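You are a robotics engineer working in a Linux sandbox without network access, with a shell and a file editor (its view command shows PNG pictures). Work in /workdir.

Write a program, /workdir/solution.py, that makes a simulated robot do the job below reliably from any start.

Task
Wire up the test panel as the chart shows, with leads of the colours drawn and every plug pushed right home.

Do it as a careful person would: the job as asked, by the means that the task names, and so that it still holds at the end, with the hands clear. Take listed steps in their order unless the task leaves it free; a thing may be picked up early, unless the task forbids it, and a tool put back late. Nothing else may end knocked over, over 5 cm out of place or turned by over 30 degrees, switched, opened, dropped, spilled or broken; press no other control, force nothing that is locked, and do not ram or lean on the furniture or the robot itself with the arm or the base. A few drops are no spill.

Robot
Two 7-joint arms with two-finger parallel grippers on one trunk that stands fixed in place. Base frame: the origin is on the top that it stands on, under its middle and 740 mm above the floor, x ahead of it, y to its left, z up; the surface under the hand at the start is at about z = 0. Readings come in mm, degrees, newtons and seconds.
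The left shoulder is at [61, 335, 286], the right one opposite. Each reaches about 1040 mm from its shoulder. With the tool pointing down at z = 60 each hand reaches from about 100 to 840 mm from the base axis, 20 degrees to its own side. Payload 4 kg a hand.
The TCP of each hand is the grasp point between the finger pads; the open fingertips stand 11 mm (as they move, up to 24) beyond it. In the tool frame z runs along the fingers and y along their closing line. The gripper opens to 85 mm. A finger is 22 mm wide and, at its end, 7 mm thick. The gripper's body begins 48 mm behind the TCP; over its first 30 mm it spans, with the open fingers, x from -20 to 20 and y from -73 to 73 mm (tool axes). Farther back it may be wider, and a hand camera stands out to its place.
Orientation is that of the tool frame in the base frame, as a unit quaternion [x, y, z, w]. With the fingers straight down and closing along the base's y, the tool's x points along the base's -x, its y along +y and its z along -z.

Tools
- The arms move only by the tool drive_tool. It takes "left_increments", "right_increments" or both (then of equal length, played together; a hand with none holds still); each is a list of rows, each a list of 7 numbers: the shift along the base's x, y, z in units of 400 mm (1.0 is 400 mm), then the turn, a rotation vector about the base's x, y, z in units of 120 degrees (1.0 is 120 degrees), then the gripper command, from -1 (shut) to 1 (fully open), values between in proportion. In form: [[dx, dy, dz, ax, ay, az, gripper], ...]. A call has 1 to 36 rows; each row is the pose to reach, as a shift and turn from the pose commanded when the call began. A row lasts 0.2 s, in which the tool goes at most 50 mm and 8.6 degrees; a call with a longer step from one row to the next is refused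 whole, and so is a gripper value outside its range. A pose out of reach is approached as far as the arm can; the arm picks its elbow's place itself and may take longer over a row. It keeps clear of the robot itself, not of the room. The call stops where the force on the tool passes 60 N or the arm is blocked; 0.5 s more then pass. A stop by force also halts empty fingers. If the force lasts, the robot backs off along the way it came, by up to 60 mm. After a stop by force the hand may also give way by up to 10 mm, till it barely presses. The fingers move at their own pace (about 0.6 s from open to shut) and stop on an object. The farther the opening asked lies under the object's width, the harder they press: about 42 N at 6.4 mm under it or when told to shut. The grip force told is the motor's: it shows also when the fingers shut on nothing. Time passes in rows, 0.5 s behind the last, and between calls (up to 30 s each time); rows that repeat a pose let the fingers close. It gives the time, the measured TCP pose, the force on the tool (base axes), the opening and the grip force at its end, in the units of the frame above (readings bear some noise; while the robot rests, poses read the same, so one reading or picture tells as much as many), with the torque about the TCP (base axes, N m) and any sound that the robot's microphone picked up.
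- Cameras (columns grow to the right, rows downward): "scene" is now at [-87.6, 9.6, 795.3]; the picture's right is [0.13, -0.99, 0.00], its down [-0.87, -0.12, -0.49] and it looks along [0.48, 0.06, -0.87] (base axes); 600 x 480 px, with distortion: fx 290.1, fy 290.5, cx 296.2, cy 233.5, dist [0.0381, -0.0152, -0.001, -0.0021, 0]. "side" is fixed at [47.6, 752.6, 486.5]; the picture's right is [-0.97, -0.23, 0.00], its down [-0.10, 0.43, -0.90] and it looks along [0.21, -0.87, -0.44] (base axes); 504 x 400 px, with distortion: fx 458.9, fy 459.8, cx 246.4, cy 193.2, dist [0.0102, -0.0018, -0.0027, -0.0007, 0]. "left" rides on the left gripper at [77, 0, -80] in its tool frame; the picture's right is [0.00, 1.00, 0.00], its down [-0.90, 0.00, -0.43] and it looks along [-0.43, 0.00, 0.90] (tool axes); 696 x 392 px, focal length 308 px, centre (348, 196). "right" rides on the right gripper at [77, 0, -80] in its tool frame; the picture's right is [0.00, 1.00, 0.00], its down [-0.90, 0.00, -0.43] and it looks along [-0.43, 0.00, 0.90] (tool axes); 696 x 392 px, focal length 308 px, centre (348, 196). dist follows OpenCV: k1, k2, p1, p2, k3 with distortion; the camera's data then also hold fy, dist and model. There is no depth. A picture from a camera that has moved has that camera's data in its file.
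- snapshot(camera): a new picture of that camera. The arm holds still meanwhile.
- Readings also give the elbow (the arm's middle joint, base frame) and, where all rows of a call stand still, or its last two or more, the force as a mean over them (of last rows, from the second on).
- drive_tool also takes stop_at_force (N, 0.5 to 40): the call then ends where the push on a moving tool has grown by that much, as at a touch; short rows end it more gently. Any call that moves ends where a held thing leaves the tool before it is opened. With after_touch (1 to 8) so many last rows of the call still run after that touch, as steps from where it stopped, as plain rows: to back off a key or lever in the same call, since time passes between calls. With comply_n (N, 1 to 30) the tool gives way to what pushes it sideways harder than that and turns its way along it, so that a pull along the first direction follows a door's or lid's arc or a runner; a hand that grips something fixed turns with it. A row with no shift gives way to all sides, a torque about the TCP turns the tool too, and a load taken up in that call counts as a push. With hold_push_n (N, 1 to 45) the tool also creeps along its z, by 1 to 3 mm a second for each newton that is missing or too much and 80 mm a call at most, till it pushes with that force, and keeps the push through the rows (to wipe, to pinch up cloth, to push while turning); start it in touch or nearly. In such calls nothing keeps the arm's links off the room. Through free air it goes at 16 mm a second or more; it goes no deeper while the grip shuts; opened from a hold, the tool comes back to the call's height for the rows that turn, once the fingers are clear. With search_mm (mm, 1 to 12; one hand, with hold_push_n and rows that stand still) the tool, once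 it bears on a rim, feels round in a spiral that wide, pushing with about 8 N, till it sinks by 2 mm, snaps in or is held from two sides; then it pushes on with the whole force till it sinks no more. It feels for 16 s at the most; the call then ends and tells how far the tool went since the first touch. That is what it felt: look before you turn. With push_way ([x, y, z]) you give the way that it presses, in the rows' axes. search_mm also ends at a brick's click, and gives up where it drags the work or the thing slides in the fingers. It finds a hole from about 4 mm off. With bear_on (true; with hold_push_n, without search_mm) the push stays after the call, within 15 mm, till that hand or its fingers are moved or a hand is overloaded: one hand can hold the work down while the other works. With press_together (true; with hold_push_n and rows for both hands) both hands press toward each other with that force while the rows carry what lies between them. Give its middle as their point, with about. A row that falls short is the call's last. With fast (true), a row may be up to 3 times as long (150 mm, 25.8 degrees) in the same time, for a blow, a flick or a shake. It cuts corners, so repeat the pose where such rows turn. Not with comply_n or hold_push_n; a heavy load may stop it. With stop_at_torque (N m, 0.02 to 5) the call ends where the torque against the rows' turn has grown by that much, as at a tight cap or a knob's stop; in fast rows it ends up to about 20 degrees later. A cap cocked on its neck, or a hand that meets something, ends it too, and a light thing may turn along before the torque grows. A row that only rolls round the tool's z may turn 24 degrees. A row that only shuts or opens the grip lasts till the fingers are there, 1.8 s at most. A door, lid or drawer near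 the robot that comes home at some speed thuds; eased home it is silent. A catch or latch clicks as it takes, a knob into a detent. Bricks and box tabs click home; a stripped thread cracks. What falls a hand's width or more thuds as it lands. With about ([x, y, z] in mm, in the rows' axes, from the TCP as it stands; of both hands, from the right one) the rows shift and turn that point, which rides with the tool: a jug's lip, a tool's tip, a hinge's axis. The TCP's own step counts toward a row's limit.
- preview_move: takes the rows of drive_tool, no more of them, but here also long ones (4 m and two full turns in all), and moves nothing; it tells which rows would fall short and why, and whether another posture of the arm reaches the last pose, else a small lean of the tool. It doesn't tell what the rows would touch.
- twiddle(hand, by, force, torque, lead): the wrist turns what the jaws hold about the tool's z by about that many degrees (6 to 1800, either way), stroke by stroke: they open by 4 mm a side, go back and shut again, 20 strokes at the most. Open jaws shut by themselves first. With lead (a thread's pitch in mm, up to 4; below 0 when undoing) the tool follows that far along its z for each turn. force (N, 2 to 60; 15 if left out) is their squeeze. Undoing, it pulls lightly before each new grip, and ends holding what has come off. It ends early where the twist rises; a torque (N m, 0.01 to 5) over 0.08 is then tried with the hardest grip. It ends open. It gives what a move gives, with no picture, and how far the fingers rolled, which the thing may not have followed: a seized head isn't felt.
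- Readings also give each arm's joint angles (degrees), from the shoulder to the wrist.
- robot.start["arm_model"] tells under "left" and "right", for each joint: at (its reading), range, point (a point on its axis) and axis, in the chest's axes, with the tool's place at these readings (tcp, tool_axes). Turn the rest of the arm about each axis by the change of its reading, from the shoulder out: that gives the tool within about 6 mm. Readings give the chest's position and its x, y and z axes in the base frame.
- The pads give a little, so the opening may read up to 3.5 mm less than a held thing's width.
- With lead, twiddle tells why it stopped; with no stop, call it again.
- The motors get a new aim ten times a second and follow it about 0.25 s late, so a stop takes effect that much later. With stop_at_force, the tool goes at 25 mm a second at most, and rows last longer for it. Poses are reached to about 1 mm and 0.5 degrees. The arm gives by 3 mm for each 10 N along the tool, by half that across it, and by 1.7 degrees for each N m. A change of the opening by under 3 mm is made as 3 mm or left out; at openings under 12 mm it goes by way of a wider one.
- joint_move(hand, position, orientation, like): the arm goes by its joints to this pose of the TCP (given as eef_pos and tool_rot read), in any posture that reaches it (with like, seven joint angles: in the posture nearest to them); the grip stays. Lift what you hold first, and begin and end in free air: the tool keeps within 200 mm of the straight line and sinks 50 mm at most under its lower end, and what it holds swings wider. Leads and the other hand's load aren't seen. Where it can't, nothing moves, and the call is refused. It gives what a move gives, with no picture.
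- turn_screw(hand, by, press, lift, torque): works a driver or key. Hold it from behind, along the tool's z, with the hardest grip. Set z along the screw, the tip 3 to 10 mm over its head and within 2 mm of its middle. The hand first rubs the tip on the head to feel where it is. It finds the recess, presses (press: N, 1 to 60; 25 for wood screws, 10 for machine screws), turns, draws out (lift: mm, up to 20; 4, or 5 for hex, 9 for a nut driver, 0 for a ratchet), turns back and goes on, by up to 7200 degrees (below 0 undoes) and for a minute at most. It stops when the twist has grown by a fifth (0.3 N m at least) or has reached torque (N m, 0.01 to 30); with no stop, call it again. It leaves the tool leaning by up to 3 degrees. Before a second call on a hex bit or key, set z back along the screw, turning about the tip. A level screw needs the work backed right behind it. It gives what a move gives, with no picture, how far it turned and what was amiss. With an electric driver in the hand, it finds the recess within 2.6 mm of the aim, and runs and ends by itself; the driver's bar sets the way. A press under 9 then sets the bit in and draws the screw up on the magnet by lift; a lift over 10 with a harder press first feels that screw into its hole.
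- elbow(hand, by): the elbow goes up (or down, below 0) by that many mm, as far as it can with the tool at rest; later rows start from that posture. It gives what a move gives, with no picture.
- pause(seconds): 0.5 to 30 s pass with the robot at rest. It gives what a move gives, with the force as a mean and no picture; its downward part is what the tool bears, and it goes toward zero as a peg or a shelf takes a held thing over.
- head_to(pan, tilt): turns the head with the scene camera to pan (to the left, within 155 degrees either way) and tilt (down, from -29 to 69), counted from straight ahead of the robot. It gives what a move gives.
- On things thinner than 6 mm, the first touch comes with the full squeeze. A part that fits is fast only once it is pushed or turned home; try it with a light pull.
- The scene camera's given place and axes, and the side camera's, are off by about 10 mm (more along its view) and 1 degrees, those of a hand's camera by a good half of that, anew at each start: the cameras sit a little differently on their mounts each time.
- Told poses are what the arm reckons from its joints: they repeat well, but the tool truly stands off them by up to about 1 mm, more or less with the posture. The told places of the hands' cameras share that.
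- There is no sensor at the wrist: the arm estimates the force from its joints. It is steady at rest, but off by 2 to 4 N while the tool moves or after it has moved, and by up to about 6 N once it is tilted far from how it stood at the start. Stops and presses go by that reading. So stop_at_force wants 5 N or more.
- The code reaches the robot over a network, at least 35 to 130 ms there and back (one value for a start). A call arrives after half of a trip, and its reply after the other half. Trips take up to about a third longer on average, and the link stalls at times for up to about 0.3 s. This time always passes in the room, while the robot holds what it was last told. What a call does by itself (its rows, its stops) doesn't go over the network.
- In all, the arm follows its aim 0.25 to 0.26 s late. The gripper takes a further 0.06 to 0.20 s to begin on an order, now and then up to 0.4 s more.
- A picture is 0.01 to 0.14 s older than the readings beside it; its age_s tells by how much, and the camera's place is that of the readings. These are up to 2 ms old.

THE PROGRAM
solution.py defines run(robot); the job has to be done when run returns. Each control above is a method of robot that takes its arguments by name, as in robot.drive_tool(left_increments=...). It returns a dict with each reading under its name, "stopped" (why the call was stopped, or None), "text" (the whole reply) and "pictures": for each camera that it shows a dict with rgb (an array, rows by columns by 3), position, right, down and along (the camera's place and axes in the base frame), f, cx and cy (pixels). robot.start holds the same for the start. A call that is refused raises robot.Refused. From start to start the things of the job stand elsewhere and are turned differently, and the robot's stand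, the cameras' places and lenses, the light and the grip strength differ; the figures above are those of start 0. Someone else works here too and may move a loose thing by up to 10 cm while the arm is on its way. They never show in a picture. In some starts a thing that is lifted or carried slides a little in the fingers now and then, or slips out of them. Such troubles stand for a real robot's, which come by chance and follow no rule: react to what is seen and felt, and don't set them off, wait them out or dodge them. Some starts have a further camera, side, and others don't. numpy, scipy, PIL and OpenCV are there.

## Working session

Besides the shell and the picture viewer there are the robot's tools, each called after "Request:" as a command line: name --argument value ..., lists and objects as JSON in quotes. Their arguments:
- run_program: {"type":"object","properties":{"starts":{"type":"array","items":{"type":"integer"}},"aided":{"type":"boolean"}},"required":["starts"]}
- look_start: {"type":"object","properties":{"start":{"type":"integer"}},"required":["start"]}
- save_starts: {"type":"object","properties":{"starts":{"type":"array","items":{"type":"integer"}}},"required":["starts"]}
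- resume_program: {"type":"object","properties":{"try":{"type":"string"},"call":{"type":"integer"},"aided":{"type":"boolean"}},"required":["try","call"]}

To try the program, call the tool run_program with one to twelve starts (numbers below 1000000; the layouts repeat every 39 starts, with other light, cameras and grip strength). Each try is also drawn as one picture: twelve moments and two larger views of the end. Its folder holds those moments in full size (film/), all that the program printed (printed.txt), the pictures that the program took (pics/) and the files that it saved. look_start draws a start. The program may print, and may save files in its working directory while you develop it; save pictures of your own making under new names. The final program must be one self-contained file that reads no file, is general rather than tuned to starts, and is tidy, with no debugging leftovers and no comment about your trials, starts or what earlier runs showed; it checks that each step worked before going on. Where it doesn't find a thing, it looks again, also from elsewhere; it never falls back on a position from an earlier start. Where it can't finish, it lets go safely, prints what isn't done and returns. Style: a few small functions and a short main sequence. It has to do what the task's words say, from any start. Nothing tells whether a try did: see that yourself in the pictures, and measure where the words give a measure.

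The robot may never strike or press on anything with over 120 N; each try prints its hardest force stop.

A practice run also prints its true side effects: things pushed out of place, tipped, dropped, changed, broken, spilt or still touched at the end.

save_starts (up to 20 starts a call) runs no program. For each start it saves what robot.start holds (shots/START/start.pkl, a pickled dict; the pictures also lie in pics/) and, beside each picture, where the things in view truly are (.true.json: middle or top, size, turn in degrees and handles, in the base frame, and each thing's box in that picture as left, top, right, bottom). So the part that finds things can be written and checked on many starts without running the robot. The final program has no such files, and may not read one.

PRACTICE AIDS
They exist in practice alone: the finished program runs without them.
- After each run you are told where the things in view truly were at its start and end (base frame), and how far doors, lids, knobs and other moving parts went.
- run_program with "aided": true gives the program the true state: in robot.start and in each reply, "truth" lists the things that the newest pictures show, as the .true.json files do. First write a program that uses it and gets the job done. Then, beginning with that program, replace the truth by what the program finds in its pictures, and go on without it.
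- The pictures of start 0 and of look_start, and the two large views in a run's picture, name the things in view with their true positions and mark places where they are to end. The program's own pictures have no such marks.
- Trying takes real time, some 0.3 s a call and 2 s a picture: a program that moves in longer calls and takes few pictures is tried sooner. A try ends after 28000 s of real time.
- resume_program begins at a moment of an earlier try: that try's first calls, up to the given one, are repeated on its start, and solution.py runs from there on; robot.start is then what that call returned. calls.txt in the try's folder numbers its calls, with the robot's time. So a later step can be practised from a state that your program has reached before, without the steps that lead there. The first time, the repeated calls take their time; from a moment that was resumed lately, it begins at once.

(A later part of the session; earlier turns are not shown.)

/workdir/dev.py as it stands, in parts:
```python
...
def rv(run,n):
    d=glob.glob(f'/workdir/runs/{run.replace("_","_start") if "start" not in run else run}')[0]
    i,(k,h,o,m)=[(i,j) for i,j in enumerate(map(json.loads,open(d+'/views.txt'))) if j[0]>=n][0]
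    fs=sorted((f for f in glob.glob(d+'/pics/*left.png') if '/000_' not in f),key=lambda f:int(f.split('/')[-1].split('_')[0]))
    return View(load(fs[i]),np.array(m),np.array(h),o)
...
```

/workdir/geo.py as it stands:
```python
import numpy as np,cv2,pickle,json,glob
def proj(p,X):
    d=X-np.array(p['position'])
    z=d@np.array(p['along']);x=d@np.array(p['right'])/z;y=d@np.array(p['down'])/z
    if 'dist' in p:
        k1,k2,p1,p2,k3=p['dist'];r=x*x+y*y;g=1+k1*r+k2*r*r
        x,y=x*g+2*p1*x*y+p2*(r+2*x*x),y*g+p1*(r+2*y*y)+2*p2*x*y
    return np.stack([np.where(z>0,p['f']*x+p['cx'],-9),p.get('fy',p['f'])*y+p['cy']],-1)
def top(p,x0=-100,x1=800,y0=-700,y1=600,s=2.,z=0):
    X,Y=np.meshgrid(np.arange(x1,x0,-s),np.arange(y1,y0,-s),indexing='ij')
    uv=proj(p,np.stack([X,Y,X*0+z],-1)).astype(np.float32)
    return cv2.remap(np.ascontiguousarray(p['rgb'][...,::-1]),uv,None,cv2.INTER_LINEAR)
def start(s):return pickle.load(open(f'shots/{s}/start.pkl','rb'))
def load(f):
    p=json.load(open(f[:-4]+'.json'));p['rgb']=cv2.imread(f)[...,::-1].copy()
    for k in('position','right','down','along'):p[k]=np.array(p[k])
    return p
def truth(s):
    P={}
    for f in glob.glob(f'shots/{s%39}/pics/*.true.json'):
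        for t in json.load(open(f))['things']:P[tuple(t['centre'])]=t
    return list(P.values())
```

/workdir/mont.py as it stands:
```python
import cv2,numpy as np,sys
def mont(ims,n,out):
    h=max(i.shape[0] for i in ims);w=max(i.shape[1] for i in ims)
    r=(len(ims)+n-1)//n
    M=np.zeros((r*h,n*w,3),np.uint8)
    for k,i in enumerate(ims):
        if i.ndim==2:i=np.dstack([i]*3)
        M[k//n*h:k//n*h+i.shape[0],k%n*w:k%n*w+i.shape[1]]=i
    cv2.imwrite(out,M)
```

Request:
run_program --starts '[61,29,47,54,69,52,20,19,36,12]'

```text
start 61: the program ran to its end; ended at 724 s after 415 calls; force stops 0; side effects: none; picture: runs/012_start61/film.png
truly, at the start (base frame, mm): red patch lead middle [326.0, 206.0, 3.0]; red banana plug middle [421.0, 245.0, 6.0], turned -84.0 degrees; red banana plug middle [427.0, 187.0, 6.0], turned -84.0 degrees; red patch lead middle [223.0, -128.0, 3.0]; red banana plug middle [326.0, -136.0, 6.0], turned -111.0 degrees; red banana plug middle [305.0, -190.0, 6.0], turned -111.0 degrees; yellow patch lead middle [269.0, -438.0, 3.0]; yellow banana plug middle [359.0, -389.0, 6.0], turned -78.0 degrees; yellow banana plug middle [372.0, -446.0, 6.0], turned -78.0 degrees; yellow patch lead middle [231.0, -17.0, 3.0]; yellow banana plug middle [334.0, -19.0, 6.0], turned -108.0 degrees; yellow banana plug middle [317.0, -74.0, 6.0], turned -108.0 degrees; blue patch lead middle [186.0, 91.0, 3.0]; blue banana plug middle [288.0, 80.0, 6.0], turned -112.0 degrees; blue banana plug middle [266.0, 27.0, 6.0], turned -112.0 degrees; black patch lead middle [267.0, -301.0, 3.0]
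truly, at the end (base frame, mm): red patch lead middle [319.0, 71.0, 20.0]; red banana plug middle [413.0, 108.0, 42.0], turned -90.0 degrees; red banana plug middle [413.0, 32.0, 42.0], turned -90.0 degrees; red patch lead middle [321.0, 15.0, 21.0]; red banana plug middle [413.0, 72.0, 42.0], turned -90.0 degrees; red banana plug middle [413.0, -44.0, 42.0], turned -90.0 degrees; yellow patch lead middle [321.0, -137.0, 21.0]; yellow banana plug middle [413.0, -80.0, 42.0], turned -90.0 degrees; yellow banana plug middle [413.0, -196.0, 42.0], turned -90.0 degrees; yellow patch lead middle [319.0, -265.0, 21.0]; yellow banana plug middle [413.0, -232.0, 42.0], turned -90.0 degrees; yellow banana plug middle [413.0, -308.0, 42.0], turned -90.0 degrees; blue patch lead middle [322.0, -210.0, 20.0]; blue banana plug middle [413.0, -156.0, 42.0], turned -90.0 degrees; blue banana plug middle [413.0, -272.0, 42.0], turned -90.0 degrees; black patch lead middle [321.0, -60.0, 21.0]
end 415 724.0 54

start 29: the program ran to its end; ended at 771 s after 444 calls; force stops 0; side effects: none; picture: runs/012_start29/film.png
truly, at the start (base frame, mm): red patch lead middle [207.0, 197.0, 3.0]; red banana plug middle [302.0, 235.0, 6.0], turned -84.0 degrees; red banana plug middle [308.0, 178.0, 6.0], turned -84.0 degrees; red patch lead middle [246.0, -101.0, 3.0]; red banana plug middle [348.0, -94.0, 6.0], turned -102.0 degrees; red banana plug middle [336.0, -150.0, 6.0], turned -102.0 degrees; yellow patch lead middle [331.0, -350.0, 3.0]; yellow banana plug middle [433.0, -336.0, 6.0], turned -98.0 degrees; yellow banana plug middle [424.0, -393.0, 6.0], turned -98.0 degrees; yellow patch lead middle [209.0, 10.0, 3.0]; yellow banana plug middle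 [311.0, 21.0, 6.0], turned -100.0 degrees; yellow banana plug middle [301.0, -36.0, 6.0], turned -100.0 degrees; blue patch lead middle [275.0, 94.0, 3.0]; blue banana plug middle [371.0, 131.0, 6.0], turned -85.0 degrees; blue banana plug middle [376.0, 73.0, 6.0], turned -85.0 degrees; black patch lead middle [265.0, -227.0, 3.0]
truly, at the end (base frame, mm): red patch lead middle [319.0, 121.0, 20.0]; red banana plug middle [413.0, 158.0, 42.0], turned -90.0 degrees; red banana plug middle [413.0, 82.0, 42.0], turned -90.0 degrees; red patch lead middle [320.0, 64.0, 21.0]; red banana plug middle [413.0, 122.0, 42.0], turned -90.0 degrees; red banana plug middle [413.0, 6.0, 42.0], turned -90.0 degrees; yellow patch lead middle [321.0, -90.0, 21.0]; yellow banana plug middle [413.0, -30.0, 42.0], turned -90.0 degrees; yellow banana plug middle [413.0, -146.0, 42.0], turned -90.0 degrees; yellow patch lead middle [318.0, -223.0, 24.0]; yellow banana plug middle [413.0, -258.0, 42.0], turned 90.0 degrees; yellow banana plug middle [413.0, -182.0, 42.0], turned 89.0 degrees; blue patch lead middle [321.0, -159.0, 21.0]; blue banana plug middle [413.0, -106.0, 42.0], turned -90.0 degrees; blue banana plug middle [413.0, -222.0, 42.0], turned -90.0 degrees; black patch lead middle [321.0, -11.0, 20.0]
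Trying again: the fingers did not close on the yellow plug.
end 444 771.5 58

start 47: the program ran to its end; ended at 1211 s after 700 calls; force stops 0; side effects: none; picture: runs/012_start47/film.png
truly, at the start (base frame, mm): red patch lead middle [370.0, 345.0, 3.0]; red banana plug middle [468.0, 312.0, 6.0], turned -125.0 degrees; red banana plug middle [434.0, 264.0, 6.0], turned -125.0 degrees; red patch lead middle [216.0, -128.0, 3.0]; red banana plug middle [305.0, -77.0, 6.0], turned -77.0 degrees; red banana plug middle [318.0, -133.0, 6.0], turned -77.0 degrees; yellow patch lead middle [301.0, -328.0, 3.0]; yellow banana plug middle [402.0, -348.0, 6.0], turned -118.0 degrees; yellow banana plug middle [375.0, -399.0, 6.0], turned -118.0 degrees; yellow patch lead middle [250.0, 6.0, 3.0]; yellow banana plug middle [350.0, 30.0, 6.0], turned -93.0 degrees; yellow banana plug middle [347.0, -28.0, 6.0], turned -93.0 degrees; blue patch lead middle [268.0, 132.0, 3.0]; blue banana plug middle [364.0, 169.0, 6.0], turned -85.0 degrees; blue banana plug middle [368.0, 111.0, 6.0], turned -85.0 degrees; black patch lead middle [293.0, -170.0, 3.0]
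truly, at the end (base frame, mm): red patch lead middle [329.0, 125.0, 21.0]; red banana plug middle [413.0, 82.0, 42.0], turned -90.0 degrees; red banana plug middle [413.0, 158.0, 42.0], turned -90.0 degrees; red patch lead middle [320.0, 65.0, 21.0]; red banana plug middle [413.0, 122.0, 42.0], turned -90.0 degrees; red banana plug middle [413.0, 6.0, 42.0], turned -90.0 degrees; yellow patch lead middle [321.0, -88.0, 20.0]; yellow banana plug middle [413.0, -30.0, 42.0], turned -90.0 degrees; yellow banana plug middle [413.0, -146.0, 42.0], turned -90.0 degrees; yellow patch lead middle [318.0, -222.0, 24.0]; yellow banana plug middle [413.0, -258.0, 42.0], turned 90.0 degrees; yellow banana plug middle [413.0, -182.0, 42.0], turned 90.0 degrees; blue patch lead middle [321.0, -160.0, 20.0]; blue banana plug middle [413.0, -106.0, 42.0], turned -90.0 degrees; blue banana plug middle [413.0, -222.0, 42.0], turned -90.0 degrees; black patch lead middle [355.0, 36.0, 30.0]
Trying again: the hand cannot get at a black plug.
Trying again: no black plug lies where one seemed to be.
Trying again: the hand cannot get at a black plug.
Not done: the black lead from socket 4 to socket 7.
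end 700 1210.6 169

start 54: the program ran to its end; ended at 766 s after 436 calls; force stops 0; side effects: none; picture: runs/012_start54/film.png
truly, at the start (base frame, mm): red patch lead middle [317.0, 200.0, 3.0]; red banana plug middle [403.0, 256.0, 6.0], turned -73.0 degrees; red banana plug middle [420.0, 201.0, 6.0], turned -73.0 degrees; red patch lead middle [227.0, -158.0, 3.0]; red banana plug middle [322.0, -117.0, 6.0], turned -83.0 degrees; red banana plug middle [329.0, -174.0, 6.0], turned -83.0 degrees; yellow patch lead middle [204.0, -429.0, 3.0]; yellow banana plug middle [286.0, -367.0, 6.0], turned -70.0 degrees; yellow banana plug middle [306.0, -421.0, 6.0], turned -70.0 degrees; yellow patch lead middle [271.0, -46.0, 3.0]; yellow banana plug middle [366.0, -7.0, 6.0], turned -84.0 degrees; yellow banana plug middle [372.0, -64.0, 6.0], turned -84.0 degrees; blue patch lead middle [247.0, 29.0, 3.0]; blue banana plug middle [326.0, 95.0, 6.0], turned -67.0 degrees; blue banana plug middle [349.0, 42.0, 6.0], turned -67.0 degrees; black patch lead middle [220.0, -242.0, 3.0]
truly, at the end (base frame, mm): red patch lead middle [328.0, 75.0, 21.0]; red banana plug middle [413.0, 32.0, 42.0], turned -90.0 degrees; red banana plug middle [413.0, 108.0, 42.0], turned -90.0 degrees; red patch lead middle [321.0, 14.0, 20.0]; red banana plug middle [413.0, 72.0, 42.0], turned -90.0 degrees; red banana plug middle [413.0, -44.0, 42.0], turned -90.0 degrees; yellow patch lead middle [321.0, -138.0, 21.0]; yellow banana plug middle [413.0, -80.0, 42.0], turned -90.0 degrees; yellow banana plug middle [413.0, -196.0, 42.0], turned -90.0 degrees; yellow patch lead middle [318.0, -273.0, 27.0]; yellow banana plug middle [413.0, -308.0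, 42.0], turned 90.0 degrees; yellow banana plug middle [413.0, -232.0, 42.0], turned 90.0 degrees; blue patch lead middle [320.0, -212.0, 25.0]; blue banana plug middle [413.0, -156.0, 42.0], turned 95.0 degrees; blue banana plug middle [413.0, -272.0, 42.0], turned -90.0 degrees; black patch lead middle [320.0, -61.0, 21.0]
end 436 765.8 60

start 69: the program ran to its end; ended at 783 s after 432 calls; force stops 1, the hardest at 97 N; side effects: none; picture: runs/012_start69/film.png
truly, at the start (base frame, mm): red patch lead middle [162.0, 224.0, 3.0]; red banana plug middle [224.0, 305.0, 6.0], turned -54.0 degrees; red banana plug middle [258.0, 258.0, 6.0], turned -54.0 degrees; red patch lead middle [81.0, -127.0, 4.0]; red banana plug middle [178.0, -80.0, 6.0], turned -79.0 degrees; red banana plug middle [176.0, -135.0, 6.0], turned -74.0 degrees; yellow patch lead middle [198.0, -347.0, 3.0]; yellow banana plug middle [299.0, -328.0, 6.0], turned -96.0 degrees; yellow banana plug middle [294.0, -386.0, 6.0], turned -96.0 degrees; yellow patch lead middle [141.0, -9.0, 3.0]; yellow banana plug middle [236.0, 30.0, 6.0], turned -84.0 degrees; yellow banana plug middle [242.0, -27.0, 6.0], turned -84.0 degrees; blue patch lead middle [51.0, 116.0, 3.0]; blue banana plug middle [151.0, 138.0, 6.0], turned -94.0 degrees; blue banana plug middle [147.0, 80.0, 6.0], turned -94.0 degrees; black patch lead middle [110.0, -195.0, 4.0]
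truly, at the end (base frame, mm): red patch lead middle [177.0, 111.0, 24.0]; red banana plug middle [263.0, 82.0, 42.0], turned -93.0 degrees; red banana plug middle [263.0, 158.0, 42.0], turned -90.0 degrees; red patch lead middle [168.0, 65.0, 29.0]; red banana plug middle [263.0, 122.0, 42.0], turned -90.0 degrees; red banana plug middle [263.0, 6.0, 42.0], turned -90.0 degrees; yellow patch lead middle [184.0, -84.0, 21.0]; yellow banana plug middle [263.0, -146.0, 42.0], turned -91.0 degrees; yellow banana plug middle [263.0, -30.0, 42.0], turned -90.0 degrees; yellow patch lead middle [169.0, -212.0, 29.0]; yellow banana plug middle [263.0, -182.0, 42.0], turned 90.0 degrees; yellow banana plug middle [263.0, -258.0, 42.0], turned -89.0 degrees; blue patch lead middle [172.0, -157.0, 29.0]; blue banana plug middle [263.0, -106.0, 42.0], turned 91.0 degrees; blue banana plug middle [263.0, -222.0, 42.0], turned 89.0 degrees; black patch lead middle [178.0, -13.0, 28.0]
Trying again: the arm was stopped on its way: stopped in row 24 (left hand): the force on the tool passed its limit at 97 N (the readings are from after the stop); the commanded pose is now the measured one.
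end 432 782.8 73

start 52: the program ran to its end; ended at 11 s after 5 calls; force stops 0; side effects: none; picture: runs/012_start52/film.png
truly, at the start (base frame, mm): red patch lead middle [258.0, 273.0, 3.0]; red banana plug middle [339.0, 337.0, 6.0], turned -68.0 degrees; red banana plug middle [360.0, 283.0, 6.0], turned -68.0 degrees; red patch lead middle [177.0, -57.0, 3.0]; red banana plug middle [267.0, -8.0, 6.0], turned -78.0 degrees; red banana plug middle [279.0, -64.0, 6.0], turned -78.0 degrees; yellow patch lead middle [175.0, -253.0, 4.0]; yellow banana plug middle [273.0, -282.0, 6.0], turned -121.0 degrees; yellow banana plug middle [244.0, -329.0, 6.0], turned -126.0 degrees; yellow patch lead middle [139.0, 58.0, 3.0]; yellow banana plug middle [231.0, 104.0, 6.0], turned -80.0 degrees; yellow banana plug middle [241.0, 46.0, 6.0], turned -80.0 degrees; blue patch lead middle [125.0, 208.0, 3.0]; blue banana plug middle [226.0, 225.0, 6.0], turned -97.0 degrees; blue banana plug middle [219.0, 168.0, 6.0], turned -97.0 degrees; black patch lead middle [157.0, -183.0, 3.0]
truly, at the end (base frame, mm): red patch lead middle [258.0, 273.0, 3.0]; red banana plug middle [339.0, 337.0, 6.0], turned -68.0 degrees; red banana plug middle [360.0, 283.0, 6.0], turned -68.0 degrees; red patch lead middle [177.0, -57.0, 3.0]; red banana plug middle [267.0, -8.0, 6.0], turned -78.0 degrees; red banana plug middle [279.0, -64.0, 6.0], turned -78.0 degrees; yellow patch lead middle [175.0, -253.0, 4.0]; yellow banana plug middle [273.0, -282.0, 6.0], turned -121.0 degrees; yellow banana plug middle [244.0, -329.0, 6.0], turned -126.0 degrees; yellow patch lead middle [139.0, 58.0, 3.0]; yellow banana plug middle [231.0, 104.0, 6.0],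 turned -80.0 degrees; yellow banana plug middle [241.0, 46.0, 6.0], turned -80.0 degrees; blue patch lead middle [125.0, 208.0, 3.0]; blue banana plug middle [226.0, 225.0, 6.0], turned -97.0 degrees; blue banana plug middle [219.0, 168.0, 6.0], turned -97.0 degrees; black patch lead middle [157.0, -183.0, 3.0]
Not done: the wiring is unfinished; it found no way there; nothing moved.
end 4 11.2 0

start 20: the program ran to its end; ended at 749 s after 417 calls; force stops 0; side effects: none; picture: runs/012_start20/film.png
truly, at the start (base frame, mm): red patch lead middle [227.0, 385.0, 3.0]; red banana plug middle [325.0, 353.0, 6.0], turned -125.0 degrees; red banana plug middle [292.0, 305.0, 6.0], turned -125.0 degrees; red patch lead middle [220.0, -10.0, 3.0]; red banana plug middle [322.0, 4.0, 6.0], turned -98.0 degrees; red banana plug middle [314.0, -53.0, 6.0], turned -98.0 degrees; yellow patch lead middle [119.0, -223.0, 3.0]; yellow banana plug middle [217.0, -190.0, 6.0], turned -88.0 degrees; yellow banana plug middle [219.0, -249.0, 6.0], turned -88.0 degrees; yellow patch lead middle [207.0, 77.0, 3.0]; yellow banana plug middle [295.0, 131.0, 6.0], turned -75.0 degrees; yellow banana plug middle [310.0, 74.0, 6.0], turned -75.0 degrees; blue patch lead middle [126.0, 218.0, 3.0]; blue banana plug middle [228.0, 233.0, 6.0], turned -98.0 degrees; blue banana plug middle [220.0, 176.0, 6.0], turned -98.0 degrees; black patch lead middle [244.0, -113.0, 3.0]
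truly, at the end (base frame, mm): red patch lead middle [269.0, 220.0, 20.0]; red banana plug middle [363.0, 258.0, 42.0], turned -90.0 degrees; red banana plug middle [363.0, 182.0, 42.0], turned -90.0 degrees; red patch lead middle [270.0, 163.0, 22.0]; red banana plug middle [363.0, 222.0, 42.0], turned -90.0 degrees; red banana plug middle [363.0, 106.0, 42.0], turned -90.0 degrees; yellow patch lead middle [271.0, 14.0, 21.0]; yellow banana plug middle [363.0, 70.0, 42.0], turned -90.0 degrees; yellow banana plug middle [363.0, -46.0, 42.0], turned -90.0 degrees; yellow patch lead middle [270.0, -109.0, 31.0]; yellow banana plug middle [363.0, -158.0, 42.0], turned 90.0 degrees; yellow banana plug middle [363.0, -82.0, 42.0], turned 89.0 degrees; blue patch lead middle [273.0, -71.0, 28.0]; blue banana plug middle [363.0, -122.0, 42.0], turned 90.0 degrees; blue banana plug middle [363.0, -6.0, 42.0], turned -90.0 degrees; black patch lead middle [282.0, 91.0, 24.0]
end 417 748.6 61

start 19: the program ran to its end; ended at 739 s after 418 calls; force stops 0; side effects: none; picture: runs/012_start19/film.png
truly, at the start (base frame, mm): red patch lead middle [251.0, 282.0, 3.0]; red banana plug middle [353.0, 299.0, 6.0], turned -97.0 degrees; red banana plug middle [345.0, 241.0, 6.0], turned -97.0 degrees; red patch lead middle [240.0, -85.0, 5.0]; red banana plug middle [336.0, -52.0, 6.0], turned -88.0 degrees; red banana plug middle [338.0, -110.0, 6.0], turned -88.0 degrees; yellow patch lead middle [172.0, -396.0, 3.0]; yellow banana plug middle [239.0, -318.0, 6.0], turned -57.0 degrees; yellow banana plug middle [270.0, -367.0, 6.0], turned -57.0 degrees; yellow patch lead middle [218.0, 52.0, 3.0]; yellow banana plug middle [320.0,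 49.0, 6.0], turned -108.0 degrees; yellow banana plug middle [303.0, -6.0, 6.0], turned -108.0 degrees; blue patch lead middle [205.0, 167.0, 3.0]; blue banana plug middle [307.0, 181.0, 6.0], turned -99.0 degrees; blue banana plug middle [298.0, 124.0, 6.0], turned -99.0 degrees; black patch lead middle [130.0, -142.0, 3.0]
truly, at the end (base frame, mm): red patch lead middle [269.0, 121.0, 20.0]; red banana plug middle [363.0, 158.0, 42.0], turned -90.0 degrees; red banana plug middle [363.0, 82.0, 42.0], turned -90.0 degrees; red patch lead middle [271.0, 62.0, 21.0]; red banana plug middle [363.0, 122.0, 42.0], turned -90.0 degrees; red banana plug middle [363.0, 6.0, 42.0], turned -90.0 degrees; yellow patch lead middle [282.0, -86.0, 24.0]; yellow banana plug middle [363.0, -146.0, 42.0], turned -90.0 degrees; yellow banana plug middle [363.0, -30.0, 42.0], turned -90.0 degrees; yellow patch lead middle [268.0, -222.0, 25.0]; yellow banana plug middle [363.0, -258.0, 42.0], turned 90.0 degrees; yellow banana plug middle [363.0, -182.0, 42.0], turned 89.0 degrees; blue patch lead middle [305.0, -175.0, 29.0]; blue banana plug middle [363.0, -222.0, 42.0], turned 90.0 degrees; blue banana plug middle [363.0, -106.0, 42.0], turned -90.0 degrees; black patch lead middle [270.0, -12.0, 21.0]
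end 418 739.0 55

start 36: the program ran to its end; ended at 722 s after 413 calls; force stops 0; side effects: none; picture: runs/012_start36/film.png
truly, at the start (base frame, mm): red patch lead middle [302.0, 356.0, 3.0]; red banana plug middle [404.0, 369.0, 6.0], turned -99.0 degrees; red banana plug middle [395.0, 312.0, 6.0], turned -99.0 degrees; red patch lead middle [225.0, -23.0, 3.0]; red banana plug middle [328.0, -30.0, 6.0], turned -110.0 degrees; red banana plug middle [308.0, -84.0, 6.0], turned -110.0 degrees; yellow patch lead middle [351.0, -316.0, 3.0]; yellow banana plug middle [450.0, -285.0, 6.0], turned -89.0 degrees; yellow banana plug middle [450.0, -343.0, 6.0], turned -89.0 degrees; yellow patch lead middle [233.0, 68.0, 3.0]; yellow banana plug middle [324.0, 99.0, 6.0], turned -88.0 degrees; yellow banana plug middle [339.0, 43.0, 6.0], turned -93.0 degrees; blue patch lead middle [230.0, 153.0, 3.0]; blue banana plug middle [311.0, 218.0, 6.0], turned -67.0 degrees; blue banana plug middle [332.0, 163.0, 6.0], turned -69.0 degrees; black patch lead middle [291.0, -243.0, 3.0]
truly, at the end (base frame, mm): red patch lead middle [328.0, 175.0, 21.0]; red banana plug middle [413.0, 132.0, 42.0], turned -90.0 degrees; red banana plug middle [413.0, 208.0, 42.0], turned -90.0 degrees; red patch lead middle [321.0, 114.0, 21.0]; red banana plug middle [413.0, 172.0, 42.0], turned -90.0 degrees; red banana plug middle [413.0, 56.0, 42.0], turned -90.0 degrees; yellow patch lead middle [332.0, -36.0, 24.0]; yellow banana plug middle [413.0, 20.0, 42.0], turned -90.0 degrees; yellow patch lead middle [318.0, -173.0, 24.0]; yellow banana plug middle [413.0, -208.0, 42.0], turned 90.0 degrees; yellow banana plug middle [413.0, -132.0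, 42.0], turned 90.0 degrees; blue patch lead middle [325.0, -121.0, 29.0]; blue banana plug middle [413.0, -172.0, 42.0], turned 91.0 degrees; blue banana plug middle [413.0, -56.0, 42.0], turned -90.0 degrees; black patch lead middle [321.0, 38.0, 20.0]; black banana plug middle [413.0, 96.0, 42.0], turned -90.0 degrees
end 413 722.3 56

start 12: the program ran to its end; ended at 736 s after 422 calls; force stops 0; side effects: none; picture: runs/012_start12/film.png
truly, at the start (base frame, mm): red patch lead middle [300.0, 287.0, 3.0]; red banana plug middle [398.0, 318.0, 6.0], turned -89.0 degrees; red banana plug middle [399.0, 260.0, 6.0], turned -89.0 degrees; red patch lead middle [186.0, -66.0, 3.0]; red banana plug middle [288.0, -75.0, 6.0], turned -111.0 degrees; red banana plug middle [267.0, -129.0, 6.0], turned -111.0 degrees; yellow patch lead middle [214.0, -410.0, 3.0]; yellow banana plug middle [288.0, -338.0, 6.0], turned -62.0 degrees; yellow banana plug middle [315.0, -389.0, 6.0], turned -62.0 degrees; yellow patch lead middle [187.0, 15.0, 3.0]; yellow banana plug middle [285.0, 46.0, 6.0], turned -89.0 degrees; yellow banana plug middle [286.0, -12.0, 6.0], turned -89.0 degrees; blue patch lead middle [241.0, 203.0, 3.0]; blue banana plug middle [344.0, 208.0, 6.0], turned -104.0 degrees; blue banana plug middle [330.0, 151.0, 6.0], turned -104.0 degrees; black patch lead middle [161.0, -242.0, 3.0]
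truly, at the end (base frame, mm): red patch lead middle [282.0, 63.0, 25.0]; red banana plug middle [363.0, 6.0, 42.0], turned -90.0 degrees; red banana plug middle [363.0, 122.0, 42.0], turned -90.0 degrees; red patch lead middle [269.0, 120.0, 20.0]; red banana plug middle [363.0, 158.0, 42.0], turned -90.0 degrees; red banana plug middle [363.0, 82.0, 42.0], turned -90.0 degrees; yellow patch lead middle [271.0, -87.0, 21.0]; yellow banana plug middle [363.0, -30.0, 42.0], turned -90.0 degrees; yellow banana plug middle [363.0, -146.0, 42.0], turned -90.0 degrees; yellow patch lead middle [269.0, -212.0, 33.0]; yellow banana plug middle [363.0, -258.0, 42.0], turned 90.0 degrees; yellow banana plug middle [363.0, -182.0, 42.0], turned 90.0 degrees; blue patch lead middle [270.0, -162.0, 26.0]; blue banana plug middle [363.0, -222.0, 42.0], turned 90.0 degrees; blue banana plug middle [363.0, -106.0, 42.0], turned 90.0 degrees; black patch lead middle [270.0, -11.0, 21.0]
end 422 736.1 59
```

```bash
cd /workdir && cat > ev.sh <<'E'
for d in runs/$1_start*; do echo "== ${d#runs/} oor $(grep -c 'out of reach' $d/moves.txt) lay $(grep -c '>lay_down' $d/log.txt)"; grep -E '!!|STOP' $d/log.txt | sed -E "s/ [0-9]+s +/ /; s/Trouble//; s/the force on the tool//" | cut -c1-75 | awk '{k=$0; sub(/^[0-9]+ /,"",k); if(k!=p){print}; p=k}' | head -${2:-6}; done
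E
sh ev.sh 012
```

```text
== 012_start12 oor 0 lay 2
== 012_start19 oor 0 lay 2
== 012_start20 oor 0 lay 2
238 STOP :  changed by as much as w [-0.4 -1.2 -1.2]
239 STOP : it sank and bears again, or is held from two  [-0.3 -1.2 0.5]
== 012_start29 oor 0 lay 3
230 !! pick_up ('the fingers did not close on the yellow plug')
382 STOP :  changed by as much as w [-1.1 -1.8 -1.0]
383 STOP : it sank and bears again, or is held from two  [-4.7 1.0 2.3]
== 012_start36 oor 0 lay 2
== 012_start47 oor 0 lay 3
233 !! pick_up ('the hand cannot get at a black plug')
247 !! pick_up ('no black plug lies where one seemed to be')
261 !! pick_up ('the hand cannot get at a black plug')
275 !! pick_up ('no black plug lies where one seemed to be')
305 !! pick_up ('the hand cannot get at a black plug')
518 !! pick_up ('no black plug lies where one seemed to be')
== 012_start52 oor 0 lay 
== 012_start54 oor 2 lay 3
== 012_start61 oor 0 lay 2
== 012_start69 oor 1 lay 3
376 STOP ):  passed its limit at 97 [0.6 1.1 -0.1]
376 !! lay_down ('the arm was stopped on its way: stopped in row 24 (left hgrep: runs/012_start52/log.txt: No such file or directory
grep: runs/012_start52/log.txt: No such file or directory
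```

```bash
cd /workdir && awk '$1>=360 && $1<=392' runs/012_start69/log.txt | grep -v fit_plug | cut -c1-170; awk '$1>=366 && $1<=380' runs/012_start69/moves.txt | cut -c1-250; echo; cat runs/012_start52/moves.txt | cut -c1-200; echo;  awk '$1>=200 && $1<=262' runs/012_start47/log.txt | grep -v fit_plug | cut -c1-190; grep "out of reach" runs/012_start54/moves.txt | cut -c1-260
```

```text
363 692s  =push_home  [1.0 0.0 0.0] -> True
366 694s  =seat_gap  yellow 9 -> 0.08
366 694s =plug_first_end -> ([189.9 -381.9 5.6 -99.9 0.0] ([260.1 396.6 5.6 -156.0 0.0] [450.6 399.6 5.6 -18.0 0.0]))
366 694s >plug_second_end  9 11 [189.9 -381.9 5.6 -99.9 0.0] ([260.1 396.6 5.6 -156.0 0.0] [450.6 399.6 5.6 -18.0 0.0])
368 697s  survey yel(-72 -292 -72 99) bla(-33 -103 -168 46)
368 697s  >pick_up  yellow [202.0 -342.6 5.6 -72.0 0.0]
374 710s  =pick_up -> (yellow [5.2 0.0 -0.8 0.0 0.2] False)
374 710s  =roomiest  # [199.7 -257.9 0.0] # 22 -> [184.7 -225.9 5.6 0.1 0.0]
374 710s  >lay_down  (yellow [5.2 0.0 -0.8 0.0 0.2] False) [184.7 -225.9 5.6 0.1 0.0]
376 717s   STOP ): the force on the tool passed its limit at 97 [0.6 1.1 -0.1]
376 717s  !! lay_down Trouble('the arm was stopped on its way: stopped in row 24 (left hand): the force on the tool passed its limit at 97 N (the readings are from after 
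376 717s >let_go 
380 727s >plug_second_end  9 11 [189.9 -381.9 5.6 -99.9 0.0] ([260.1 396.6 5.6 -156.0 0.0] [450.6 399.6 5.6 -18.0 0.0])
382 731s  survey yel(-84 -186 -24 99) bla(-34 -103 -174 43)
382 731s  >pick_up  yellow [190.5 -236.3 5.6 -24.0 0.0]
389 740s  =pick_up -> (yellow [5.7 0.3 -1.5 0.2 0.1] True)
389 740s  >enter_socket  (yellow [5.7 0.3 -1.5 0.2 0.1] True) 11
392 744s   =socket_shift v392 P[274.4 -49.8 0.1] 11 -> [0.0 0.0 0.0]
367 697s [215.5 -332.1 229.5 0.2 -13.7 -5.9] F [1.4 2.0 -1.8] w 85.20 q 61 65 -62 23 -140 -99 -85
369 704s [202.6 -342.4 69.5 -71.6 -0.3 -0.1] F [0.1 2.6 0.4] w 50.40 q 69 69 -38 36 -145 -82 -18
371 706s [201.0 -338.0 27.0 -89.8 -0.3 -0.2] F [0.1 1.9 0.3] w 34.40 q 67 71 -40 40 -141 -77 -3
373 708s [201.0 -338.0 6.7 -89.8 -0.3 -0.2] F [0.3 1.6 0.2] w 34.40 q 67 73 -40 41 -140 -75 -3
374 710s [201.5 -338.1 6.8 -89.7 -0.2 -0.1] F [-0.1 1.6 0.0] w 11.60 q 67 73 -40 41 -140 -75 -3
375 712s [201.8 -337.9 62.5 -89.7 0.2 -0.0] F [-0.4 0.3 -1.4] w 11.60 q 67 69 -42 40 -141 -80 -3 left hand out of reach, approached as far as the arm can: row 4 (row 4: the arm would meet the other arm; short by 9.0 mm and 0.0 degrees)
376 717s [179.6 -227.0 4.6 0.2 -0.2 0.1] F [0.6 1.1 -0.1] w 11.20 q 64 56 -26 78 -153 -52 -97 stopped in row 24 (left hand): the force on the tool passed its limit at 97 N (the readings are from after the stop); the commanded pose is now the measured
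377 718s [179.7 -227.1 4.5 0.2 -0.2 0.0] F [1.5 1.2 -1.7] w 24.00 q 64 56 -26 78 -153 -52 -97
378 721s [180.2 -227.3 160.3 0.2 -0.2 0.0] F [0.5 2.1 -1.7] w 24.00 q 62 45 -31 69 -157 -72 -93
379 725s [290.0 60.3 370.1 0.2 -0.1 -0.1] F [1.2 2.2 -0.8] w 24.00 q 17 8 -38 84 -175 -89 -55
380 727s [290.4 60.3 369.9 0.0 -0.0 0.0] F [1.6 1.6 -1.8] w 24.00 q -6 16 -73 84 -164 -91 -67

1 7s [431.0 160.1 309.5 -0.1 -0.0 0.0] F [0.1 0.0 0.0] w 85.20 q -10 20 -48 86 15 81 141
2 9s [289.6 59.5 369.7 -0.1 0.2 0.0] F [1.1 -1.6 0.5] w 85.20 q 5 10 -54 84 9 89 121
3 10s [289.9 59.8 369.5 -0.1 -0.0 0.0] F [1.1 -1.6 0.6] w 85.20 q 5 10 -54 84 8 89 122
4 11s [289.9 59.8 369.6 -0.1 -0.0 0.0] F [1.1 -1.6 0.6] w 85.20 q 5 10 -54 84 8 89 122

203 416s  =pick_up -> (black [6.9 0.2 -2.5 -0.1 -0.8] True)
203 416s  >enter_socket  (black [6.9 0.2 -2.5 -0.1 -0.8] True) 3
206 425s   =socket_shift v206 P[424.9 -49.4 0.0] 3 -> [-0.0 0.5 0.2]
208 428s  =enter_socket -> (True (black [6.9 0.8 -3.6 -0.5 -7.7] True))
218 439s  =push_home  [1.0 0.0 0.0] -> True
221 441s  =seat_gap  black 3 -> -1.11
221 441s =plug_first_end -> ([309.9 -123.5 5.6 -110.9 0.0] #)
221 441s >plug_second_end  3 6 [309.9 -123.5 5.6 -110.9 0.0] #
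223 444s  survey red(-126 161 -162 51) yel(-49 -350 -30 99) yel(-21 -299 -30 99) blu(-29 361 132 96)
225 448s  survey
227 452s  survey red(-127 158 -162 40) blu(-28 362 132 99)
229 455s  survey red(-125 162 -162 55) yel(-49 -351 -30 95) blu(-28 362 132 99)
229 455s  >pick_up  black [398.1 -76.5 5.6 150.0 0.0]
233 462s  !! pick_up Trouble('the hand cannot get at a black plug')
233 462s >let_go 
237 469s >plug_second_end  3 6 [309.9 -123.5 5.6 -110.9 0.0] #
239 472s  survey red(-127 161 -162 48) yel(-48 -351 -30 98) yel(-22 -299 -30 97) blu(-28 362 132 98)
241 475s  survey yel(-74 -340 -30 41)
243 479s  survey red(-124 159 -162 44) blu(-29 363 132 99) bla(-21 -18 -108 40)
245 483s  survey red(-123 163 -162 56) yel(-50 -348 -24 93) blu(-29 362 132 94)
245 483s  >pick_up  black [385.9 56.5 5.6 -180.0 0.0]
247 487s  !! pick_up Trouble('no black plug lies where one seemed to be')
247 487s >let_go 
251 494s >plug_second_end  3 6 [309.9 -123.5 5.6 -110.9 0.0] #
253 496s  survey red(-126 161 -162 53) yel(-48 -351 -30 99) yel(-23 -298 -30 96) blu(-30 364 132 98)
255 500s  survey yel(-73 -340 -30 41)
257 504s  survey red(-125 159 -162 44) blu(-28 362 132 99) bla(-22 -18 -108 42)
259 508s  survey red(-122 163 -162 57) yel(-48 -349 -24 95) blu(-28 362 132 97)
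259 508s  >pick_up  black [402.5 -68.0 5.6 -108.0 0.0]
261 512s  !! pick_up Trouble('the hand cannot get at a black plug')
261 512s >let_go 
385 710s [321.1 -314.5 189.2 -21.0 -7.9 -7.0] F [-1.3 3.1 1.6] w 50.30 q 63 72 -58 2 -133 -107 -47 left hand out of reach, approached as far as the arm can: row 7 (row 7: joint 4 at its end (1 is at the shoulder); short by 6.0 mm and 3.0 degrees)
386 714s [316.7 -320.3 155.7 -38.5 -4.5 -5.1] F [-1.6 2.6 0.2] w 50.30 q 66 75 -78 1 -109 -106 -30 left hand out of reach, approached as far as the arm can: row 6 (row 6: joint 3, 4 at its end (1 is at the shoulder); short by 6.0 mm and 3.0 degrees)
```

```bash
cd /workdir && cat > sv.py <<'E'
exec(open('dev.py').read())
ims=[]
for a in sys.argv[2:]:
    run,n=a.split('/');v=rv(run,int(n))
    im=np.ascontiguousarray((255*(v.rgb[::-1,::-1,::-1]/255)**.7).astype(np.uint8))
    cv2.putText(im,a,(3,14),0,.5,(0,255,255));ims.append(im)
mont(ims,int(sys.argv[1]),'v/m.png')
E
rm -f v/m.png; python sv.py 2 012_47/196 012_47/223 012_47/227 012_47/231;  awk '$1>=192 && $1<=203' runs/012_start47/log.txt | cut -c1-190
```

```text
192 396s  >pick_up  black [302.9 -41.5 5.6 0.0 0.0]
196 405s   =fit_plug v196 black [298.4 -44.5 5.6 -150.0 0.0] (8 8 0.70 15 2) -> ([301.1 -43.1 5.6 -152.7 0.9] 0.88)
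196 405s   =fit_plug v196 black [303.6 -41.5 5.6 30.0 0.0] (8 8 0.70 15 2) -> ([304.0 -41.7 5.7 26.5 0.3] 0.74)
198 412s   =fit_plug v198 black [299.6 -43.1 5.6 -150.0 0.0] (8 8 0.70 15 2) -> ([298.3 -43.9 5.3 -149.6 -8.2] 1.00)
198 412s   =fit_plug v198 black [304.8 -40.1 5.6 30.0 0.0] (8 8 0.70 15 2) -> ([304.3 -40.4 5.6 30.6 0.7] 0.66)
200 413s   =fit_plug v200 black [298.3 -43.9 5.6 -149.6 -8.2] (4 4 0.50 8 3) -> ([298.3 -44.1 5.6 -150.2 -9.5] 0.69)
203 416s   =fit_plug v203 black [5.6 0.0 -2.5 0.0 -0.3] (3 1 0.25 0.50 2) -> ([6.9 0.2 -2.5 -0.1 -0.8] 0.28)
203 416s  =pick_up -> (black [6.9 0.2 -2.5 -0.1 -0.8] True)
203 416s  >enter_socket  (black [6.9 0.2 -2.5 -0.1 -0.8] True) 3
```

View /workdir/v/m.png

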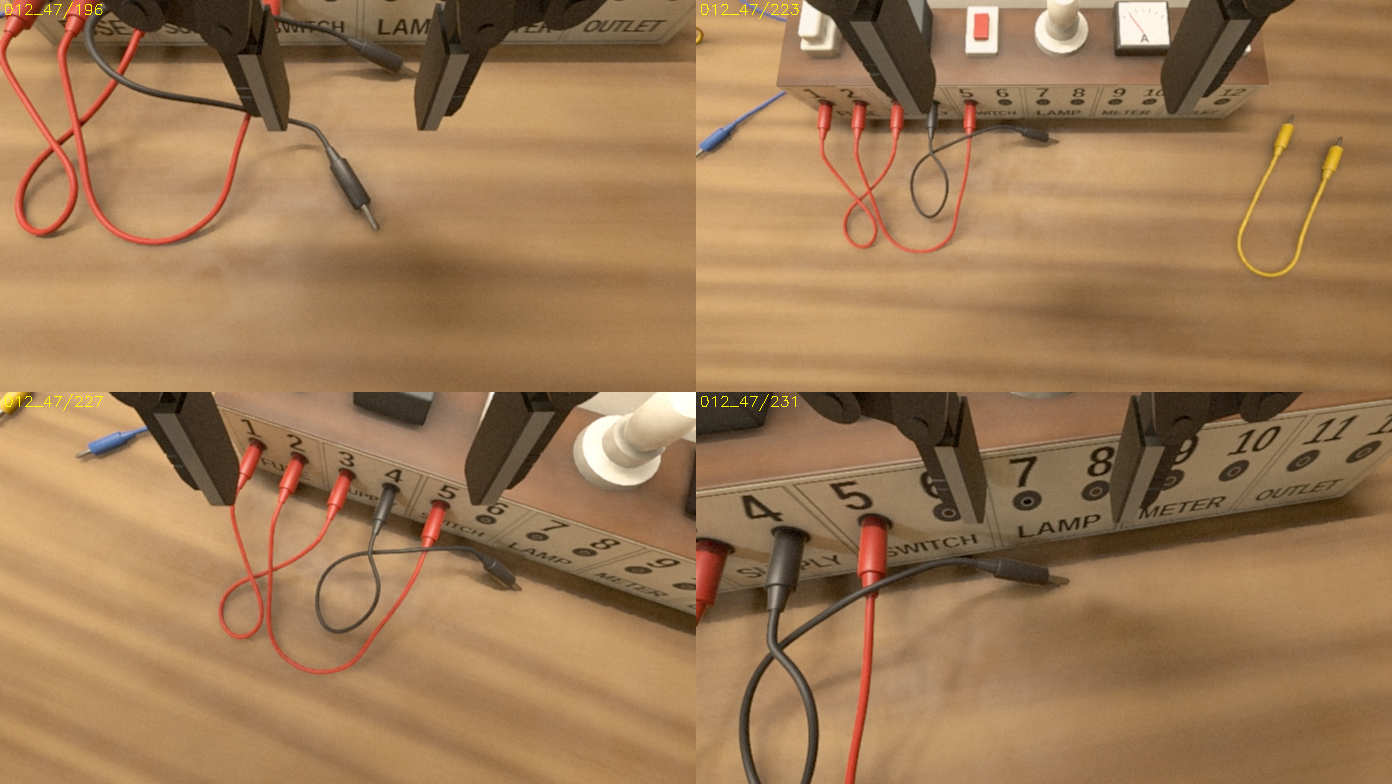

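```bash
cd /workdir && awk '$1>=168 && $1<=192' runs/012_start47/log.txt | cut -c1-190; awk '$1>=176 && $1<=192' runs/012_start47/moves.txt | cut -c1-90; for s in 29 54; do grep -B4 ">lay_down" runs/012_start$s/log.txt | tail -5 | cut -c1-170; done; awk '$1>=222 && $1<=246' runs/012_start29/log.txt | cut -c1-170;  awk '$1>=226 && $1<=230' runs/012_start29/moves.txt | cut -c1-100
```

```text
169 333s survey red(-124 161 -162 49) yel(-49 -351 -30 99) yel(-23 -298 -30 96) blu(-29 362 132 97) bla(-37 -82 174 58) bla(-49 -139 168 52)
169 333s >plug_first_end  3 black
171 336s  survey red(-124 161 -162 51) yel(-22 -299 -30 98) yel(-49 -350 -30 98) blu(-28 362 132 98) bla(-28 -84 -6 58) bla(-52 -138 168 57)
173 341s  survey red(-115 157 -144 48) yel(187 480 12 90) yel(-16 465 168 88) yel(103 394 -90 40) blu(-28 360 138 93) blu(191 385 36 93)
175 349s  survey yel(-52 -349 -30 96) yel(-22 -298 -24 95) bla(-55 -142 168 53) bla(-55 -82 162 51)
177 354s  survey yel(-49 -351 -30 99) yel(-23 -298 -30 98) bla(-29 -142 -6 76) bla(-38 -82 174 55)
177 354s  =roomiest  # [309.9 -128.5 0.0] # 45 -> [309.9 -123.5 5.6 -110.9 0.0]
177 354s  >pick_up  black [395.4 -192.1 5.6 -6.0 0.0]
179 357s   =fit_plug v179 black [395.4 -192.1 5.6 -6.0 0.0] (8 8 0.70 15 2) -> ([395.5 -192.3 5.2 -8.7 -3.2] 0.68)
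179 357s   =fit_plug v179 black [389.4 -191.5 5.6 174.0 0.0] (8 8 0.70 15 2) -> ([388.4 -191.2 5.6 170.3 0.6] 0.69)
181 359s   =fit_plug v181 black [394.4 -191.2 5.6 -6.0 0.0] (8 8 0.70 15 2) -> ([393.3 -192.0 5.6 -9.1 2.0] 0.65)
181 359s   =fit_plug v181 black [388.4 -190.6 5.6 174.0 0.0] (8 8 0.70 15 2) -> ([387.1 -191.1 5.8 170.2 -2.1] 0.69)
183 361s   =fit_plug v183 black [387.1 -191.1 5.8 170.2 -2.1] (4 4 0.50 8 3) -> ([386.2 -190.7 5.9 171.2 -9.2] 0.65)
185 364s  =pick_up -> (black [-7.4 0.0 -1.0 180.0 8.0] False)
185 364s  >trail_lead  [299.9 -149.7 5.6] 50 [375.7 46.5 44.0 -180.0 8.0 0.0]
189 390s  =roomiest  # [349.8 46.5 0.0] # 22 -> [302.9 -41.5 5.6 0.0 0.0]
189 390s  >lay_down  (black [-7.4 0.0 -1.0 180.0 8.0] False) [302.9 -41.5 5.6 0.0 0.0]
192 396s  >pick_up  black [302.9 -41.5 5.6 0.0 0.0]
176 354s [354.9 -150.1 191.1 -0.3 -14.7 -0.1] F [0.7 0.4 0.3] w 84.90 q 30 59 -63 55 -145 
178 357s [395.6 -193.1 70.5 -6.2 -0.0 0.0] F [-0.5 -0.6 -0.3] w 49.90 q 37 64 -55 61 -131 
180 359s [388.6 -191.9 70.6 -9.8 0.1 0.0] F [-0.2 -0.3 -0.7] w 49.90 q 36 64 -55 62 -130 -
182 361s [392.4 -192.8 28.4 -10.0 8.0 0.1] F [-0.6 0.1 -0.9] w 23.90 q 38 63 -50 72 -122 -
184 363s [393.2 -192.5 7.1 -10.0 8.0 0.1] F [1.5 -1.1 -0.6] w 23.90 q 39 65 -49 73 -121 -6
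185 364s [393.1 -192.5 7.9 -10.0 8.0 0.1] F [1.4 -1.3 -0.8] w 11.50 q 39 65 -49 73 -121 -6
186 379s [366.2 -192.7 338.5 -169.3 0.2 0.7] F [2.3 -0.2 -1.2] w 11.50 q 47 56 -78 27 -117
187 381s [365.0 -193.1 350.7 -180.0 -0.6 0.9] F [1.5 -0.6 -1.4] w 11.50 q 48 55 -78 24 -11
188 385s [363.9 -74.0 350.8 -129.9 0.3 -0.1] F [0.7 -0.7 -1.4] w 11.50 q 24 41 -72 58 -140
189 390s [375.0 45.6 150.7 -154.9 0.2 -0.0] F [1.8 -1.2 -1.0] w 11.50 q -2 49 -78 101 -130
190 393s [294.9 -42.3 21.5 179.9 8.3 0.0] F [0.8 0.2 0.3] w 11.50 q 15 67 -71 100 -119 -67
191 394s [295.6 -42.4 8.7 179.9 8.3 0.0] F [1.3 0.9 0.7] w 11.50 q 16 68 -70 101 -118 -66 
192 396s [295.6 -42.2 9.5 179.9 8.3 0.0] F [1.3 0.7 0.4] w 24.40 q 16 68 -70 100 -118 -66 
241 441s   =fit_plug v241 yellow [431.8 -335.0 5.6 -8.1 -0.5] (4 4 0.50 8 3) -> ([432.2 -335.2 5.4 -8.4 2.5] 0.82)
243 444s  =pick_up -> (yellow [-7.7 0.0 -5.6 180.0 -15.1] False)
243 444s  >trail_lead  [300.3 -225.9 5.6] 50 [374.0 -29.6 45.4 -179.9 -15.1 0.0]
246 469s  =roomiest  # [349.9 -29.6 0.0] # 22 -> [350.9 -21.6 5.6 0.1 0.0]
246 469s  >lay_down  (yellow [-7.7 0.0 -5.6 180.0 -15.1] False) [350.9 -21.6 5.6 0.1 0.0]
258 483s   =socket_shift v258 P[425.0 -99.6 0.1] 8 -> [0.0 -0.5 -0.5]
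262 488s   =fit_plug v262 yellow [6.3 0.1 -0.7 0.2 0.3] (0.40 1 3 0.50 6) -> ([6.1 -0.4 -1.2 0.1 -0.4] 0.61)
262 488s  =enter_socket -> (False (yellow [6.3 0.1 -0.7 0.2 0.3] True))
262 488s  =roomiest  # [350.2 -195.8 0.0] # 22 -> [351.2 -195.8 5.6 0.1 0.0]
262 488s  >lay_down  (yellow [6.3 0.1 -0.7 0.2 0.3] True) [351.2 -195.8 5.6 0.1 0.0]
222 401s survey yel(-2 -342 -6 98) yel(7 -285 -6 98)
222 401s >plug_first_end  5 yellow
224 404s  survey yel(0 -342 -6 99) yel(9 -285 -6 94)
224 404s  =roomiest  # [310.3 -204.7 0.0] # 45 -> [310.2 -199.7 5.6 -110.8 0.0]
224 404s  >pick_up  yellow [425.7 -392.4 5.6 -6.0 0.0]
226 409s   =fit_plug v226 yellow [424.2 -392.4 5.6 -6.0 0.0] (8 8 0.70 15 2) -> ([424.9 -392.8 5.7 -8.2 -0.1] 1.00)
226 409s   =fit_plug v226 yellow [418.3 -391.7 5.6 174.0 0.0] (8 8 0.70 15 2) -> ([417.5 -391.6 5.6 172.2 0.9] 0.72)
228 411s   =fit_plug v228 yellow [424.9 -392.8 5.7 -8.2 -0.1] (4 4 0.50 8 3) -> ([424.5 -393.3 5.7 -8.4 -0.5] 0.85)
230 414s  !! pick_up Trouble('the fingers did not close on the yellow plug')
230 414s >let_go 
234 424s >plug_first_end  5 yellow
236 427s  survey yel(-2 -348 -12 98) yel(6 -285 -6 94)
236 427s  =roomiest  # [310.3 -204.7 0.0] # 45 -> [310.2 -199.7 5.6 -110.8 0.0]
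236 427s  >pick_up  yellow [432.5 -334.8 5.6 -6.0 0.0]
239 438s   =fit_plug v239 yellow [431.0 -334.8 5.6 -6.0 0.0] (8 8 0.70 15 2) -> ([431.8 -335.0 5.6 -8.1 -0.5] 0.90)
239 438s   =fit_plug v239 yellow [425.0 -334.2 5.6 174.0 0.0] (8 8 0.70 15 2) -> ([426.1 -334.1 5.8 172.0 2.3] 0.76)
241 441s   =fit_plug v241 yellow [431.8 -335.0 5.6 -8.1 -0.5] (4 4 0.50 8 3) -> ([432.2 -335.2 5.4 -8.4 2.5] 0.82)
243 444s  =pick_up -> (yellow [-7.7 0.0 -5.6 180.0 -15.1] False)
243 444s  >trail_lead  [300.3 -225.9 5.6] 50 [374.0 -29.6 45.4 -179.9 -15.1 0.0]
246 469s  =roomiest  # [349.9 -29.6 0.0] # 22 -> [350.9 -21.6 5.6 0.1 0.0]
246 469s  >lay_down  (yellow [-7.7 0.0 -5.6 180.0 -15.1] False) [350.9 -21.6 5.6 0.1 0.0]
227 411s [418.6 -389.8 29.6 -7.8 -0.3 -19.8] F [-2.7 -0.6 -0.2] w 18.50 q 50 81 -55 24 -136 -68 -60
229 413s [419.3 -389.7 9.9 -7.8 -0.3 -19.8] F [-1.8 -1.4 1.2] w 18.50 q 50 82 -55 24 -135 -67 -60
230 414s [420.3 -390.4 14.1 -7.8 -0.1 -19.9] F [-0.9 0.5 6.2] w 0.00 q 50 82 -55 25 -135 -66 -60
```

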